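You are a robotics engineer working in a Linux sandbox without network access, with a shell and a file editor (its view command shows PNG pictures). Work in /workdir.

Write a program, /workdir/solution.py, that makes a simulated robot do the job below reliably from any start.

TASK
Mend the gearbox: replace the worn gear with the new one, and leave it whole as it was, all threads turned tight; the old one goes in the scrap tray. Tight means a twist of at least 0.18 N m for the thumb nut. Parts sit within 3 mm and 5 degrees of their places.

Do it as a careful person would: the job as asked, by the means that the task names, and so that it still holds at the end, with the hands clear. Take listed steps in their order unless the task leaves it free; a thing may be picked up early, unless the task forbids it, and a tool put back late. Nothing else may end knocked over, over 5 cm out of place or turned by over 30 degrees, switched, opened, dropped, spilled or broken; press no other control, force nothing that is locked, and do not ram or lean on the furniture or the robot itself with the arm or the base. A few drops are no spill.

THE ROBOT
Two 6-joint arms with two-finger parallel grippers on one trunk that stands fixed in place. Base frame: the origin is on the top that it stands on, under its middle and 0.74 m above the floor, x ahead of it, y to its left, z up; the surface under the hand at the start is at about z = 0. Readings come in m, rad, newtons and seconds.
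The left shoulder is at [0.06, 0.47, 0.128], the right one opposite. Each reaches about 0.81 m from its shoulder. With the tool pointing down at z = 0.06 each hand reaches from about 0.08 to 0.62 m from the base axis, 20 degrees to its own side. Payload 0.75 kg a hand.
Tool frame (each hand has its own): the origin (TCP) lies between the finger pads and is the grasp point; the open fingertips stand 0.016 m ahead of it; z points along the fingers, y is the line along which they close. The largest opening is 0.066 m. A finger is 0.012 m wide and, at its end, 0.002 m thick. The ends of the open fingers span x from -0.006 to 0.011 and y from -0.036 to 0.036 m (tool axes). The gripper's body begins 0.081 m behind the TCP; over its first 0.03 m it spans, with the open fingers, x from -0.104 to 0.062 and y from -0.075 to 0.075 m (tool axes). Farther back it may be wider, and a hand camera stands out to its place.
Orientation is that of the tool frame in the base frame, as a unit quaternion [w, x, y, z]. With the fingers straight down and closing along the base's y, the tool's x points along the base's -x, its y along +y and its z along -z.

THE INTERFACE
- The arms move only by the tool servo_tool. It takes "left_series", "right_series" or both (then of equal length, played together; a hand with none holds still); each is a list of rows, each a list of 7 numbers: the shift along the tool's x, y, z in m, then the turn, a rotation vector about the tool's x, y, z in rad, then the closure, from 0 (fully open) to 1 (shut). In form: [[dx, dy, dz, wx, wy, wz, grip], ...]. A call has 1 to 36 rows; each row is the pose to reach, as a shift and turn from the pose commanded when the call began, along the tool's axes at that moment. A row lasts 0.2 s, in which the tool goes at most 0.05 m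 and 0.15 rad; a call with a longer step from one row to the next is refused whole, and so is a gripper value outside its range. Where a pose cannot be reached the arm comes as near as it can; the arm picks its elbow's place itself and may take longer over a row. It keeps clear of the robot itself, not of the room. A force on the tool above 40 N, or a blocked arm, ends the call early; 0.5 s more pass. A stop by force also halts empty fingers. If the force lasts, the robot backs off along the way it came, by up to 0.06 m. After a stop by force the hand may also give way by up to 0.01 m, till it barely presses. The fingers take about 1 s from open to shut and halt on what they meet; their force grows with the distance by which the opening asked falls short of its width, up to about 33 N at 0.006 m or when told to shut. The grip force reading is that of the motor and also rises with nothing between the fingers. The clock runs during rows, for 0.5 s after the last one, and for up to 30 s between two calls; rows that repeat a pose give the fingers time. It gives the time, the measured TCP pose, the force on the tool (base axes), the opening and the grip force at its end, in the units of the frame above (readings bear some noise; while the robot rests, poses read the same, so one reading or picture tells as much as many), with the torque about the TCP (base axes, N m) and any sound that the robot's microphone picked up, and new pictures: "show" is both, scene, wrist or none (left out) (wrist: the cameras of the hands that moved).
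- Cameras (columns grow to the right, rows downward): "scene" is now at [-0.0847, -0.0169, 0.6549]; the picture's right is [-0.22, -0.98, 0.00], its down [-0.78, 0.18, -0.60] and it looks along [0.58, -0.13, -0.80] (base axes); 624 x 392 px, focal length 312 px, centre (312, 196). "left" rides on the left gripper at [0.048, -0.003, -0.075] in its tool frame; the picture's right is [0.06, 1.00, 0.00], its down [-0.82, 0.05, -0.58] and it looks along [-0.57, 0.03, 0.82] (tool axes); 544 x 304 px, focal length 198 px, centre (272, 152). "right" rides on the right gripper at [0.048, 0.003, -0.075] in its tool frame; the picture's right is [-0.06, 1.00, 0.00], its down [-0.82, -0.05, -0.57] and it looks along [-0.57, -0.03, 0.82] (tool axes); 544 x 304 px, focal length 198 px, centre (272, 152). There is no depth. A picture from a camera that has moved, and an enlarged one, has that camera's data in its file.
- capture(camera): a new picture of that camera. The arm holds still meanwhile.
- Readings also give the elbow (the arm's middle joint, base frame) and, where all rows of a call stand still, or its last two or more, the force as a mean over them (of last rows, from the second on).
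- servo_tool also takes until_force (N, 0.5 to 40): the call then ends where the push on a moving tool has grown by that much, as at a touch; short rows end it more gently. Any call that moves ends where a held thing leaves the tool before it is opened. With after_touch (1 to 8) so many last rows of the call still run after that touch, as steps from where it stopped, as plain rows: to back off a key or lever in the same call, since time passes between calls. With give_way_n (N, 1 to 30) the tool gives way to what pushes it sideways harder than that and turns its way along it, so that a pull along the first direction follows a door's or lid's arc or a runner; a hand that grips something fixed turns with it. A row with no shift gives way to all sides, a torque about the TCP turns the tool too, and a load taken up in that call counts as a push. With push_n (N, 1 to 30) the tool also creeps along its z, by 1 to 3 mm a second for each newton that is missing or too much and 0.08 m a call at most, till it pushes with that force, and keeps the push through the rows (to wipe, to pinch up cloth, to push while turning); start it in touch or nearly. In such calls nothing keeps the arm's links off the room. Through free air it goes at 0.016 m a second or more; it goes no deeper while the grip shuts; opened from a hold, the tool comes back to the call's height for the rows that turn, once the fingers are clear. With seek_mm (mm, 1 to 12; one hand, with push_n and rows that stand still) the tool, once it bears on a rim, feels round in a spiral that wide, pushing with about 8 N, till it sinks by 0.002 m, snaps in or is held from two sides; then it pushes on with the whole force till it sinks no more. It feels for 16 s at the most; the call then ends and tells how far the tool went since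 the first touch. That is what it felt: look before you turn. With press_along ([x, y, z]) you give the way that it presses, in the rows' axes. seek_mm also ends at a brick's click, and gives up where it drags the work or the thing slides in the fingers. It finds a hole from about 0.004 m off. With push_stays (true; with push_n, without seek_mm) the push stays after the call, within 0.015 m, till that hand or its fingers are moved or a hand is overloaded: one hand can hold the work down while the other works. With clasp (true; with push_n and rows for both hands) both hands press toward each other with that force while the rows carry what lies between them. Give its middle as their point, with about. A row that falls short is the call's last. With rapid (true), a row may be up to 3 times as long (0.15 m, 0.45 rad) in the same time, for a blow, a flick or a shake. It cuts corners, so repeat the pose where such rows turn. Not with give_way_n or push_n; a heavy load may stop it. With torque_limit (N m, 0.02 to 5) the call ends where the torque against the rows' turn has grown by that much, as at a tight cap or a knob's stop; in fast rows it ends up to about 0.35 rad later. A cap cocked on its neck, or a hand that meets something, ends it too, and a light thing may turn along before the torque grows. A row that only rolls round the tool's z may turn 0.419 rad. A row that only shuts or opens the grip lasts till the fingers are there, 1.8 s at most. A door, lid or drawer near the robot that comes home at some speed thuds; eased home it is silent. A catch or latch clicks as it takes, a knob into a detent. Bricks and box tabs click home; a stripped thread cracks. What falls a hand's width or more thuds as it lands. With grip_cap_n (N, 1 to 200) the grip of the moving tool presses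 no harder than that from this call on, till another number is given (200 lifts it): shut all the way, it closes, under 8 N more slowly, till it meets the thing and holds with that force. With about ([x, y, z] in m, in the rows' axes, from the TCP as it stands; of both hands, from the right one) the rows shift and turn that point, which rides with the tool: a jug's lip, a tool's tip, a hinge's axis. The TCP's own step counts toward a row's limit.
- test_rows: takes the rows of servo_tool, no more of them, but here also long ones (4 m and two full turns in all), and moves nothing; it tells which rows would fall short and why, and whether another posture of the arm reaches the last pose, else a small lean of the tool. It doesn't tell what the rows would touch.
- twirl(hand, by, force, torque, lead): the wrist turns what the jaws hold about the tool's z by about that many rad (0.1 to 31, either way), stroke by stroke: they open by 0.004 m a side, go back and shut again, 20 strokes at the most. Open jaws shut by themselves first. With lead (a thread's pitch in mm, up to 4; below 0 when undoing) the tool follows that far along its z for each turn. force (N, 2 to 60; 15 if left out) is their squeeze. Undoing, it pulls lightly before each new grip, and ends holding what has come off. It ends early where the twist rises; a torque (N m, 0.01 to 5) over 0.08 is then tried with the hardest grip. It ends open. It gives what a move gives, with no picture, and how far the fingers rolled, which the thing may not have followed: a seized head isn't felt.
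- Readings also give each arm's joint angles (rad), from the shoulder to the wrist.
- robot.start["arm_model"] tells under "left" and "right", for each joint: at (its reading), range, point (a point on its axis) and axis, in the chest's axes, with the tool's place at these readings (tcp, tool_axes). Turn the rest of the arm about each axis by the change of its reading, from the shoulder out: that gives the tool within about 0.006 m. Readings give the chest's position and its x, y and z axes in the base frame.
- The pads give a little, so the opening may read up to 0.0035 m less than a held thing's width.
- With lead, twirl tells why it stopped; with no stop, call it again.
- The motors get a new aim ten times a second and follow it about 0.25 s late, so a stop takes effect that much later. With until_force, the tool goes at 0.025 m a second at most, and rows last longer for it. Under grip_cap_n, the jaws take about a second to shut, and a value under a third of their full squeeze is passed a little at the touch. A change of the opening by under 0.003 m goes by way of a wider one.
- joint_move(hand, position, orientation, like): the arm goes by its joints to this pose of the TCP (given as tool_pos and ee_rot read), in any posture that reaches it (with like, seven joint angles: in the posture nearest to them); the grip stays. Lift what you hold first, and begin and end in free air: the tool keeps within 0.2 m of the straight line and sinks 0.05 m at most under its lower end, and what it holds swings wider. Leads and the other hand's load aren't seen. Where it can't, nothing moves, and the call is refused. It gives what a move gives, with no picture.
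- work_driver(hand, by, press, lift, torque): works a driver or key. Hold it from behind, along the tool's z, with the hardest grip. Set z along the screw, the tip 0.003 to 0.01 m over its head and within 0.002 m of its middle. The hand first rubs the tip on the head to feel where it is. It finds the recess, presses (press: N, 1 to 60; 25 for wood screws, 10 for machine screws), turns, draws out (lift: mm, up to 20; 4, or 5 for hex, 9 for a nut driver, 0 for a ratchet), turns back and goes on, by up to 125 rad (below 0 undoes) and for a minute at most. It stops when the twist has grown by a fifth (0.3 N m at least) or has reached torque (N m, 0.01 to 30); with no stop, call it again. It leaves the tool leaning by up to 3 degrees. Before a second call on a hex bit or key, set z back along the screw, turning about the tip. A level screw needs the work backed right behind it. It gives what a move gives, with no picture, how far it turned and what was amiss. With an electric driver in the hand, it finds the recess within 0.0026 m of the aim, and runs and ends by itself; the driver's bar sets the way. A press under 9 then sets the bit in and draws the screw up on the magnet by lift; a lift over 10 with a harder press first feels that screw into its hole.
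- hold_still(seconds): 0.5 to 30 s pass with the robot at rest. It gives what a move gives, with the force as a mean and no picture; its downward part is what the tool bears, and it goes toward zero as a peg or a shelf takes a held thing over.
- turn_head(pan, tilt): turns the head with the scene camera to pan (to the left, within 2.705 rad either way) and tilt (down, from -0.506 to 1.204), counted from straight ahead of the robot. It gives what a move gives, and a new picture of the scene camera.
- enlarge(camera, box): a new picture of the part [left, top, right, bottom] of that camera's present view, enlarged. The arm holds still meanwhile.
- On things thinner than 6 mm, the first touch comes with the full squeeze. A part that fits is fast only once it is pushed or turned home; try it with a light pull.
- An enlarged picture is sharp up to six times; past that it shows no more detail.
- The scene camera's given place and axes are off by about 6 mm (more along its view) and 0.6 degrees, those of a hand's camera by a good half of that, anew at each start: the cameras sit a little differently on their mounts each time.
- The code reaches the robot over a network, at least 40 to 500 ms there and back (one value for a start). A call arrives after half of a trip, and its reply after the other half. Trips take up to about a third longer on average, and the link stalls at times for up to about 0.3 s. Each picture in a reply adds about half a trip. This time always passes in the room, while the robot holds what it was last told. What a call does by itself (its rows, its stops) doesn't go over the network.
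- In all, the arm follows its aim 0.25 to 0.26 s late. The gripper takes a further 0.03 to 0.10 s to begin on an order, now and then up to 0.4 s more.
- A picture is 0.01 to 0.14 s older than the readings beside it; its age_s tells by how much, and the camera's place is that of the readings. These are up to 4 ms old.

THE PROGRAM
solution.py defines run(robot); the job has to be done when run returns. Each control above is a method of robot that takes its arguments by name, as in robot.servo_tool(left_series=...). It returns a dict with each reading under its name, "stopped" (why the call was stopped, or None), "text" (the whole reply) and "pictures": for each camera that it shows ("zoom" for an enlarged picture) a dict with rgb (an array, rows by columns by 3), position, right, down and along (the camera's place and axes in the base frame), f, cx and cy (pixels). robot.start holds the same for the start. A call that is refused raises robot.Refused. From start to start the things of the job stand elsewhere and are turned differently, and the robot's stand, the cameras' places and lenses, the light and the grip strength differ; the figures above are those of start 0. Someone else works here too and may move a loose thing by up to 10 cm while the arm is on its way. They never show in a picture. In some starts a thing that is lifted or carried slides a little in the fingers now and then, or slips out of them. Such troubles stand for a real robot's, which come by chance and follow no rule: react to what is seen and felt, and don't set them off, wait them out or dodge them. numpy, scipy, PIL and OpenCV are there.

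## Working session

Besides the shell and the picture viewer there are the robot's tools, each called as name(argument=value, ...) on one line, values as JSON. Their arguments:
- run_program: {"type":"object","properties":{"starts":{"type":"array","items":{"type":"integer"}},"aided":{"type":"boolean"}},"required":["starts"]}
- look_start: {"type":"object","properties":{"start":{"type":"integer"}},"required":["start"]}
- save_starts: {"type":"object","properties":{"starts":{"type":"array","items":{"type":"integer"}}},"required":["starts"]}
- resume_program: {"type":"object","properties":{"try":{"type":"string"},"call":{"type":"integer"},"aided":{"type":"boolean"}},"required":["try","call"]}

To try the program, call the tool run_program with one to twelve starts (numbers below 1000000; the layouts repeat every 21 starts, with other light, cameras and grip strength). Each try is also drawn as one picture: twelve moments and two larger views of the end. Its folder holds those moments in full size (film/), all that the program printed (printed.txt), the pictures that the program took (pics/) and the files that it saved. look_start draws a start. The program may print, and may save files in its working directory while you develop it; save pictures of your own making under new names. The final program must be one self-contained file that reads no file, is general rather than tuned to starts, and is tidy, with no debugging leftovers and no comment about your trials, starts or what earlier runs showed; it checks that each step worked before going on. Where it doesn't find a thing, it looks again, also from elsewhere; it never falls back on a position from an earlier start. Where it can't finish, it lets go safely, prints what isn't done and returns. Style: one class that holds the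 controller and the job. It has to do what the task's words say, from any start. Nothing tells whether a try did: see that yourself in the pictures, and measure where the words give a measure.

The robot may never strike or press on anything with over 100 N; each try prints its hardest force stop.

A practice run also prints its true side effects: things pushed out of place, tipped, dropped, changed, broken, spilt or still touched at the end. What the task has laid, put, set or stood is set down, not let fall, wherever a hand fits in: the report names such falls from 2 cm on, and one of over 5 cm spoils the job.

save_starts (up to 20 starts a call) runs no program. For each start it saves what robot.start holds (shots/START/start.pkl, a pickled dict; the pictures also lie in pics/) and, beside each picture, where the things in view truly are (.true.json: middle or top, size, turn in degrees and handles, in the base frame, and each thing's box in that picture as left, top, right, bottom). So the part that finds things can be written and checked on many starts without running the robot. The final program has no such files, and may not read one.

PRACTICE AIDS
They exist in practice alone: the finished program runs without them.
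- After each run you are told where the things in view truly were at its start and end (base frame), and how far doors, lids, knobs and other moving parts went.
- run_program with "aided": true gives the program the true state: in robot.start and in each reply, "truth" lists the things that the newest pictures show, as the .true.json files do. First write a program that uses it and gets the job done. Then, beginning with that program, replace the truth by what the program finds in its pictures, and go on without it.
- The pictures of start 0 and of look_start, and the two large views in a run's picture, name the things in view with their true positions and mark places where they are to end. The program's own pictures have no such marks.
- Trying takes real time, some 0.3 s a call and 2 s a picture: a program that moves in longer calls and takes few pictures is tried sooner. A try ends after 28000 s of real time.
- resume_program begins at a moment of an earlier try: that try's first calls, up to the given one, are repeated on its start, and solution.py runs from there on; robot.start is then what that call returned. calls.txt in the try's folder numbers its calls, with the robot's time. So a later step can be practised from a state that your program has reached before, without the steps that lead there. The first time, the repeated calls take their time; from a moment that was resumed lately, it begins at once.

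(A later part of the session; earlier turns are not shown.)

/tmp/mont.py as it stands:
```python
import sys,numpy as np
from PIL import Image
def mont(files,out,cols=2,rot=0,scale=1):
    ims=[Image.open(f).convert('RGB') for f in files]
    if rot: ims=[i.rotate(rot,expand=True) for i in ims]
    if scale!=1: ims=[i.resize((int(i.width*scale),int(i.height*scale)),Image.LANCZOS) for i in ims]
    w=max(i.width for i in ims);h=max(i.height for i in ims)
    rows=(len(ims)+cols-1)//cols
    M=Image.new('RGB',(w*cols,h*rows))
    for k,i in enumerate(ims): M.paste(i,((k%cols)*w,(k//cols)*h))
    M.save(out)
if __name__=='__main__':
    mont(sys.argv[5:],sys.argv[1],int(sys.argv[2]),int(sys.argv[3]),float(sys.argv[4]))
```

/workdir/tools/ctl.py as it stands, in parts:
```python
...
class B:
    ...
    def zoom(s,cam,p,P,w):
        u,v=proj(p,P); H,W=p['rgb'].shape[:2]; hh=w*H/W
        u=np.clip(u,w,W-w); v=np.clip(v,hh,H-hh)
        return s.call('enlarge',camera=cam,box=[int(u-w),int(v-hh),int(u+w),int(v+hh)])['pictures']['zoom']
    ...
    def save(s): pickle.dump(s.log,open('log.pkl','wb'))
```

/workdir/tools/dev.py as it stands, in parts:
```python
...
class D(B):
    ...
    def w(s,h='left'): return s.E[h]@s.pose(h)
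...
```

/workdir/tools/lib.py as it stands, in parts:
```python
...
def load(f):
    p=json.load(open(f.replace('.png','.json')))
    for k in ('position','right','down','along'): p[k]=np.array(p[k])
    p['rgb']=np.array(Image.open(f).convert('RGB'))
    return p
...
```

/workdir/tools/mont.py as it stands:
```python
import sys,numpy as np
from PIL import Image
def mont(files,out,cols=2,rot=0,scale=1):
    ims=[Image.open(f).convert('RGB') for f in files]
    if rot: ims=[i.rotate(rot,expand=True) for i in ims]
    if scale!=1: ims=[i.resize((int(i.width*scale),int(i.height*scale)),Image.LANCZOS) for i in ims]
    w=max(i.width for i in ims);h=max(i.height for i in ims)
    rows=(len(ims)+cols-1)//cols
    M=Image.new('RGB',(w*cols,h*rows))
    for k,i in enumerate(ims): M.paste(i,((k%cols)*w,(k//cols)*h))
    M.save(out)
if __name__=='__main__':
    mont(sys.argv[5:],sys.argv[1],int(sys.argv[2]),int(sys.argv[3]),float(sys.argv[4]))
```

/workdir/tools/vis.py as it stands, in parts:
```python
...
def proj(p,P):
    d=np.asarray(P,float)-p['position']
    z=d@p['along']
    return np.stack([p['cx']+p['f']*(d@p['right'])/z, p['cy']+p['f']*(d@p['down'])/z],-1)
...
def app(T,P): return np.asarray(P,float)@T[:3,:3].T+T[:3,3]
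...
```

View /tmp/m.png

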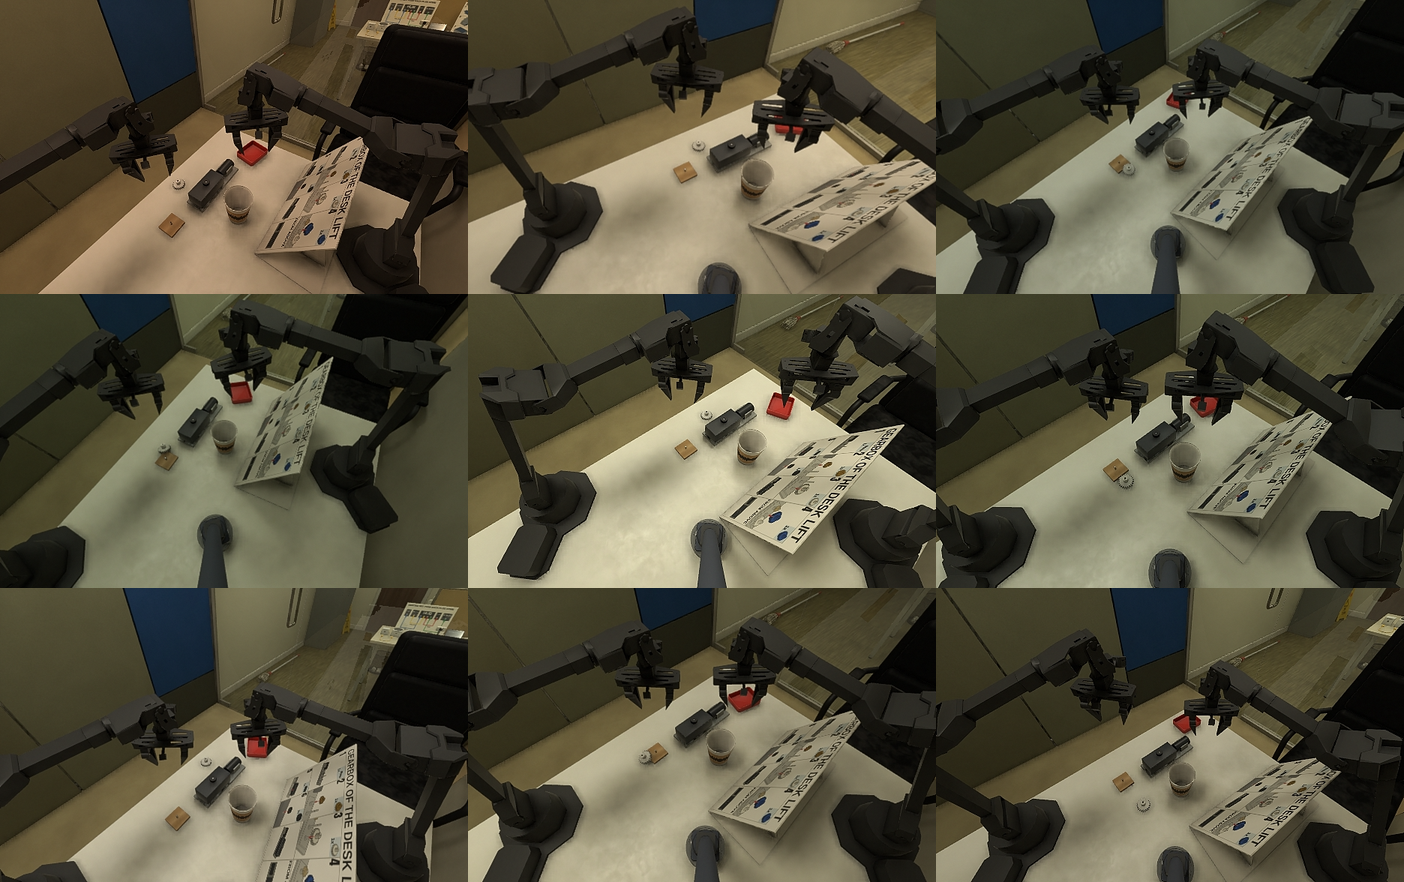

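```bash
cd /workdir && ls runs/008_start0/film | tr '\n' ' '; python3 - <<'E'
import pickle,numpy as np
from PIL import Image
st=pickle.load(open('shots/0/start.pkl','rb'))
for h in ('left','right'):
    m=st['arm_model'][h]
    print({k:v for k,v in m.items()})
import glob
fs=sorted(glob.glob('runs/008_start0/film/*'))
print(Image.open(fs[0]).size)
E
python3 tools/mont.py /tmp/m.png 2 0 1 $(ls runs/008_start0/film/* | sed -n '7p;10p;13p;14p')
```

```text
00_0s.png 01_5s.png 02_11s.png 03_21s.png 04_26s.png 05_32s.png 06_37s.png 07_43s.png 08_48s.png 09_59s.png 10_65s.png 11_66s.png {'at': [0.89745, 0.23963, 0.0, 1.28386, 0.00105, 1.63904, 0.89151], 'range': [[-3.05433, 3.05433], [-1.81514, 1.22173], [0.0, 0.0], [0.03491, 3.10669], [-3.05433, 3.05433], [-1.8326, 2.19911], [-3.05433, 3.05433]], 'point': [[0.06, 0.47, -0.048], [0.06, 0.47, 0.0], [0.06, 0.47, 0.0], [0.1405, 0.3691, 0.2773], [0.2651, 0.2129, 0.2868], [0.3274, 0.1349, 0.2915], [0.3259, 0.1365, 0.1868]], 'axis': [[0.0, 0.0, -1.0], [0.7817, 0.6236, 0.0], [0.0, 0.0, 0.0], [0.7817, 0.6236, 0.0], [-0.6229, 0.7809, -0.0473], [0.7818, 0.6236, -0.0011], [0.0139, -0.0157, 0.9998]], 'slides': [False, False, False, False, False, False, False], 'tcp': [0.3247, 0.138, 0.0918], 'tool_axes': [[-0.9999, 0.0051, 0.0132], [0.0053, 0.9999, 0.0156], [-0.0131, 0.0157, -0.9998]]}
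{'at': [0.93288, 0.40457, 0.0, 1.03917, 0.00105, 1.72229, 0.93358], 'range': [[-3.05433, 3.05433], [-1.81514, 1.22173], [0.0, 0.0], [0.03491, 3.10669], [-3.05433, 3.05433], [-1.8326, 2.19911], [-3.05433, 3.05433]], 'point': [[0.06, -0.47, -0.048], [0.06, -0.47, 0.0], [0.06, -0.47, 0.0], [0.1629, -0.3312, 0.2524], [0.2811, -0.1718, 0.2777], [0.3402, -0.0921, 0.2904], [0.3386, -0.0941, 0.1857]], 'axis': [[0.0, 0.0, 1.0], [-0.8033, 0.5956, 0.0], [0.0, 0.0, 0.0], [-0.8033, 0.5956, 0.0], [0.5908, 0.7968, 0.1266], [-0.8034, 0.5955, 0.0011], [-0.0154, -0.019, -0.9997]], 'slides': [False, False, False, False, False, False, False], 'tcp': [0.3372, -0.0959, 0.0907], 'tool_axes': [[-0.9999, 0.0015, 0.0146], [0.0012, 0.9998, -0.019], [-0.0146, -0.019, -0.9997]]}
(640, 400)
```

View /tmp/m.png

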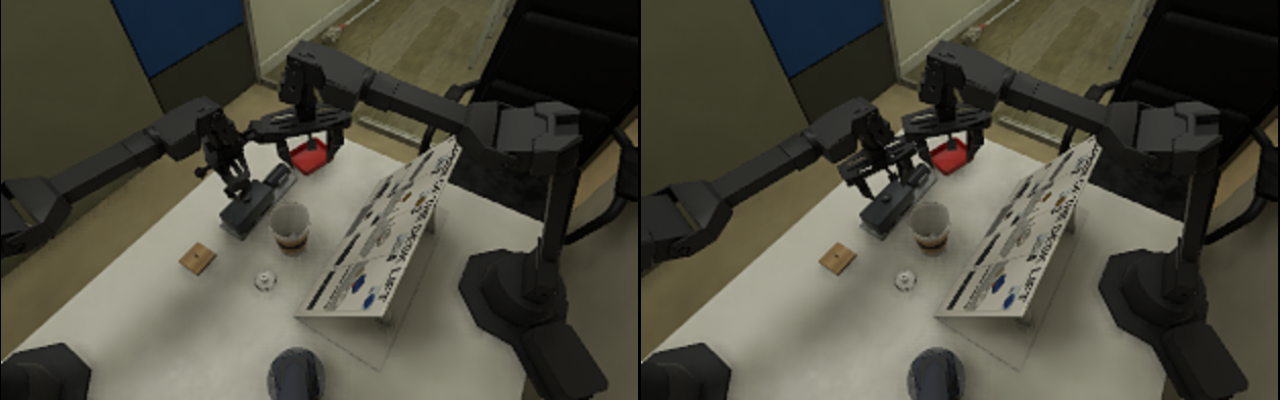

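```bash
cd /workdir && cat > /tmp/feas.py <<'E'
import json,glob,numpy as np,cv2
from PIL import Image
SH={'l':np.array([.06,.47,.128]),'r':np.array([.06,-.47,.128])}
L1=np.hypot(.3,.06); OFF=np.arctan2(.06,.3)
def body(h,P,a,flip):
    d=P[:2]-SH[h][:2]; r=np.linalg.norm(d); u=np.r_[d/r,0]; Z=np.array([0,0,1.]); v=np.cross(Z,u)
    z=np.sin(a)*u-np.cos(a)*Z; x=(-np.cos(a)*u-np.sin(a)*Z)*(-1 if flip else 1)
    W=P-.2*z; w=W-SH[h]; rr=w@u; D=np.hypot(rr,w[2])
    if D>L1+.3-.004: return None
    ang=np.arctan2(rr,w[2])-np.arccos((L1**2+D*D-.09)/(2*L1*D)); q1=ang-OFF
    if q1>1.2: return None
    E=SH[h]+L1*(np.sin(ang)*u+np.cos(ang)*Z); C=SH[h]+.3*(np.sin(q1)*u+np.cos(q1)*Z)
    t=np.linspace(0,1,12)[:,None]
    S=[np.c_[SH[h]+t*(C-SH[h]),np.full(12,.022)],np.c_[C+t*(E-C),np.full(12,.035)],np.c_[E+t*(W-E),np.full(12,.03)],np.c_[W+t*.1*z,np.full(12,.035)]]
    g=[(-.094,0,-.095,.012),(-.094,.02,-.12,.012),(-.094,-.02,-.12,.012),(.052,0,-.085,.012)]+[(a_,b,-.095,.012) for a_ in(-.02,.02) for b in(-.065,-.03,.03,.065)]+[(0,b,-.04,.015) for b in(-.04,.04)]
    S.append(np.array([[*(P+a_*x+b*v+c*z),r] for a_,b,c,r in g]))
    return np.vstack(S),q1
def box(X,c,yaw,hx,hy,z1):
    d=X[:,:2]-c[:2]; cs,sn=np.cos(yaw),np.sin(yaw); q=np.c_[abs(d@[cs,sn])-hx,abs(d@[-sn,cs])-hy,X[:,2]-z1]
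    return np.linalg.norm(np.maximum(q,0),axis=1)+np.minimum(q.max(1),0)
def leaf(X,c,yaw):
    d=X[:,:2]-c[:2]; cs,sn=np.cos(yaw),np.sin(yaw); a=abs(d@[cs,sn])-.21; p=np.c_[d@[sn,-cs],X[:,2]]
    A=np.array([.0965,0]);B=np.array([-.06,.265]); t=np.clip((p-A)@(B-A)/((B-A)@(B-A)),0,1)
    return np.hypot(np.maximum(a,0),np.linalg.norm(p-A-t[:,None]*(B-A),axis=1))
ims=[]
for n in sorted(int(d.split('/')[1]) for d in glob.glob('shots/*')):
    if n==2: continue
    T={}
    for c in ('scene','left','right'):
        for t in json.load(open(f'shots/{n}/pics/000_{c}.true.json'))['things']:
            if 'centre' in t: T[t['name']]=(np.array(t['centre']),np.radians(t['yaw']))
    def obst(X,tray=True):
        cup=T['paper cup'][0]; q=np.c_[np.linalg.norm(X[:,:2]-cup[:2],axis=1)-.045,X[:,2]-.112]
        ds=[leaf(X,*T['leaflet']),box(X,*T['drive housing'],.114,.036,.074),np.linalg.norm(np.maximum(q,0),axis=1)+np.minimum(q.max(1),0)]
        if tray: ds.append(box(X,*T['scrap tray'],.055,.045,.028))
        return np.min(ds,0)
    def best(h,P,al=(0,10,20,30,40,50),tray=True):
        o=(-1,0,0,0)
        for a in al:
            for f in (0,1):
                b=body(h,P,np.radians(a),f)
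                if b is None: continue
                S,q1=b; c=min((obst(S[:,:3],tray)-S[:,3]).min(),(S[:,2]-S[:,3]).min()+.01)
                if c>o[0]+.002: o=(round(c,3),a,f,round(q1,2))
        return o
    tc=T['scrap tray'][0].copy(); tc[2]=.04
    s={h:best(h,tc-.018*np.r_[(tc-SH[h])[:2],0]/np.linalg.norm((tc-SH[h])[:2]),tray=False) for h in 'lr'}
    bb=(-1,)
    for x in np.arange(.1,.56,.015):
        for y in np.arange(-.2,.1,.015):
            P=np.array([x,y,.02]); fr=obst(P[None])[0]-.025
            if fr<.01: continue
            l=best('l',P)
            if l[0]<0: continue
            r=best('r',P); c=min(fr,l[0],r[0])
            if c>bb[0]: bb=(round(c,3),round(x,3),round(y,3),round(fr,3),l,r)
    print(n,'tray',str(s).replace('np.float64',''),'spot',str(bb).replace('np.float64',''))
E
python3 /tmp/feas.py
```

```text
0 tray {'l': (-1, 0, 0, 0), 'r': ((0.028), 40, 0, (0.49))} spot ((0.022), (0.145), (0.04), (0.036), ((0.054), 10, 0, (0.35)), ((0.022), 10, 0, (0.57)))
1 tray {'l': (-1, 0, 0, 0), 'r': ((0.046), 50, 0, (0.37))} spot ((0.055), (0.115), (-0.035), (0.079), ((0.055), 0, 1, (0.65)), ((0.055), 0, 0, (0.44)))
3 tray {'l': (-1, 0, 0, 0), 'r': ((0.038), 40, 0, (0.6))} spot ((0.019), (0.145), (0.01), (0.039), ((0.05), 30, 0, (0.3)), ((0.019), 0, 0, (0.58)))
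5 tray {'l': (-1, 0, 0, 0), 'r': ((0.012), 50, 0, (0.79))} spot ((0.029), (0.13), (0.04), (0.036), ((0.053), 10, 0, (0.34)), ((0.029), 10, 0, (0.56)))
6 tray {'l': (-1, 0, 0, 0), 'r': ((0.057), 20, 0, (0.39))} spot ((0.051), (0.175), (0.055), (0.121), ((0.055), 0, 1, (0.41)), ((0.051), 20, 0, (0.54)))
8 tray {'l': ((-0.014), 40, 0, (1.08)), 'r': ((0.034), 20, 0, (0.49))} spot ((0.029), (0.325), (-0.2), (0.056), ((0.029), 40, 0, (1.1)), ((0.051), 0, 0, (0.27)))
9 tray {'l': (-1, 0, 0, 0), 'r': ((0.06), 30, 0, (0.34))} spot ((0.051), (0.175), (0.055), (0.11), ((0.055), 0, 1, (0.41)), ((0.051), 20, 0, (0.54)))
10 tray {'l': (-1, 0, 0, 0), 'r': ((0.05), 30, 0, (0.44))} spot ((0.035), (0.13), (0.025), (0.046), ((0.053), 10, 0, (0.38)), ((0.035), 10, 0, (0.52)))
11 tray {'l': (-1, 0, 0, 0), 'r': ((0.046), 30, 0, (0.33))} spot ((0.053), (0.1), (0.04), (0.101), ((0.055), 0, 0, (0.42)), ((0.053), 10, 0, (0.55)))
12 tray {'l': (-1, 0, 0, 0), 'r': ((0.033), 30, 0, (0.64))} spot ((0.021), (0.13), (0.01), (0.04), ((0.052), 20, 0, (0.35)), ((0.021), 0, 0, (0.57)))
13 tray {'l': (-1, 0, 0, 0), 'r': ((0.057), 20, 0, (0.51))} spot ((0.053), (0.1), (0.04), (0.105), ((0.055), 0, 0, (0.42)), ((0.053), 10, 0, (0.55)))
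14 tray {'l': ((-0.007), 50, 0, (1.06)), 'r': ((0.034), 40, 0, (0.64))} spot ((0.041), (0.355), (-0.155), (0.045), ((0.041), 30, 0, (1.07)), ((0.045), 0, 0, (0.42)))
15 tray {'l': ((-0.002), 50, 0, (1.14)), 'r': ((0.06), 30, 0, (0.48))} spot ((0.041), (0.355), (-0.155), (0.07), ((0.041), 30, 0, (1.07)), ((0.054), 10, 0, (0.33)))
17 tray {'l': (-1, 0, 0, 0), 'r': ((0.037), 20, 0, (0.61))} spot ((0.026), (0.145), (0.04), (0.042), ((0.051), 10, 0, (0.35)), ((0.026), 10, 0, (0.57)))
18 tray {'l': ((-0.014), 40, 0, (1.1)), 'r': ((0.054), 30, 0, (0.45))} spot ((0.041), (0.355), (-0.155), (0.054), ((0.041), 30, 0, (1.07)), ((0.054), 10, 0, (0.33)))
19 tray {'l': ((0.014), 40, 0, (0.93)), 'r': ((-0.002), 50, 0, (0.77))} spot ((0.041), (0.355), (-0.155), (0.089), ((0.041), 30, 0, (1.07)), ((0.055), 0, 1, (0.42)))
```

```bash
cd /workdir && ls runs/008_start202/pics/*.png | xargs -n1 basename | tr '\n' ' '; python3 - <<'E'
import glob,numpy as np
from PIL import Image
fs=sorted(glob.glob('runs/008_start202/pics/*zoom.png'))
ims=[np.array(Image.open(fs[i]).convert('RGB')) for i in (1,3,5,12,14,15)]
ims=[np.clip(255*(a/255.*1.5)**0.55,0,255).astype(np.uint8) for a in ims]
Image.fromarray(np.vstack([np.hstack(ims[i:i+2]) for i in (0,2,4)])).save('/tmp/m.png')
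E
```

```text
000_left.png 000_right.png 000_scene.png 002_left.png 003_zoom.png 009_left.png 010_zoom.png 015_left.png 016_zoom.png 022_left.png 023_zoom.png 029_left.png 030_zoom.png 035_left.png 036_zoom.png 042_left.png 043_zoom.png 045_left.png 046_zoom.png 048_left.png 049_zoom.png 052_left.png 053_zoom.png 058_left.png 059_zoom.png 065_left.png 066_zoom.png 072_left.png 073_zoom.png 079_left.png 080_zoom.png 085_left.png 086_zoom.png 090_left.png 091_zoom.png 097_left.png 098_zoom.png 
```

View /tmp/m.png

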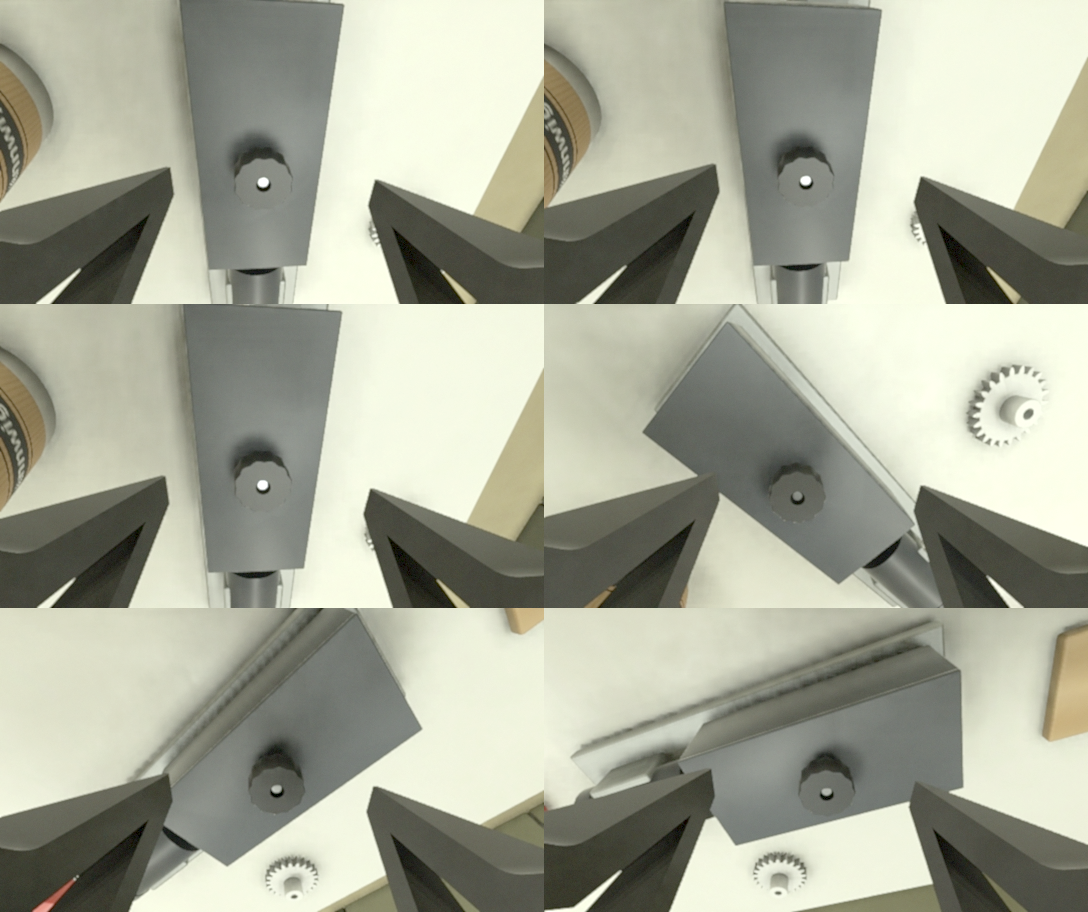

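```bash
cd /workdir && cat > /tmp/rect.py <<'E'
import sys; sys.path.insert(0,'tools')
from lib import *
exec(open('tools/vis.py').read())
views,Ts=pickle.load(open('/tmp/ba.pkl','rb'))
def rectify(p,T,c,half=.028,res=.00012):
    a=np.arange(-half,half,res); X,Y=np.meshgrid(a+c[0],-a+c[1]); P=np.stack([X,Y,X*0+c[2]],-1)
    q=(proj(p,app(T,P))-.5).astype(np.float32); im=cv2.remap(p['rgb'],q[...,0],q[...,1],cv2.INTER_CUBIC)
    im=np.clip(255*(im/255.*1.5)**.7,0,255).astype(np.uint8); n=len(a)//2
    return im,n,res
out=[]
for i,c,rs in ((6,(0,0,.041),(.0235,.0195)),(2,(.034,0,.028),(.0235,.0195)),(6,(-.034,0,.041),(.0135,.0095))):
    im,n,res=rectify(views[i][1],Ts[i],c)
    for r in rs: cv2.circle(im,(n*16,n*16),int(r/res*16),(255,0,0),1,cv2.LINE_AA,4)
    out.append(im)
Image.fromarray(np.hstack(out)).save('/tmp/m.png')
E
python3 /tmp/rect.py
```

```text
(no output)
```

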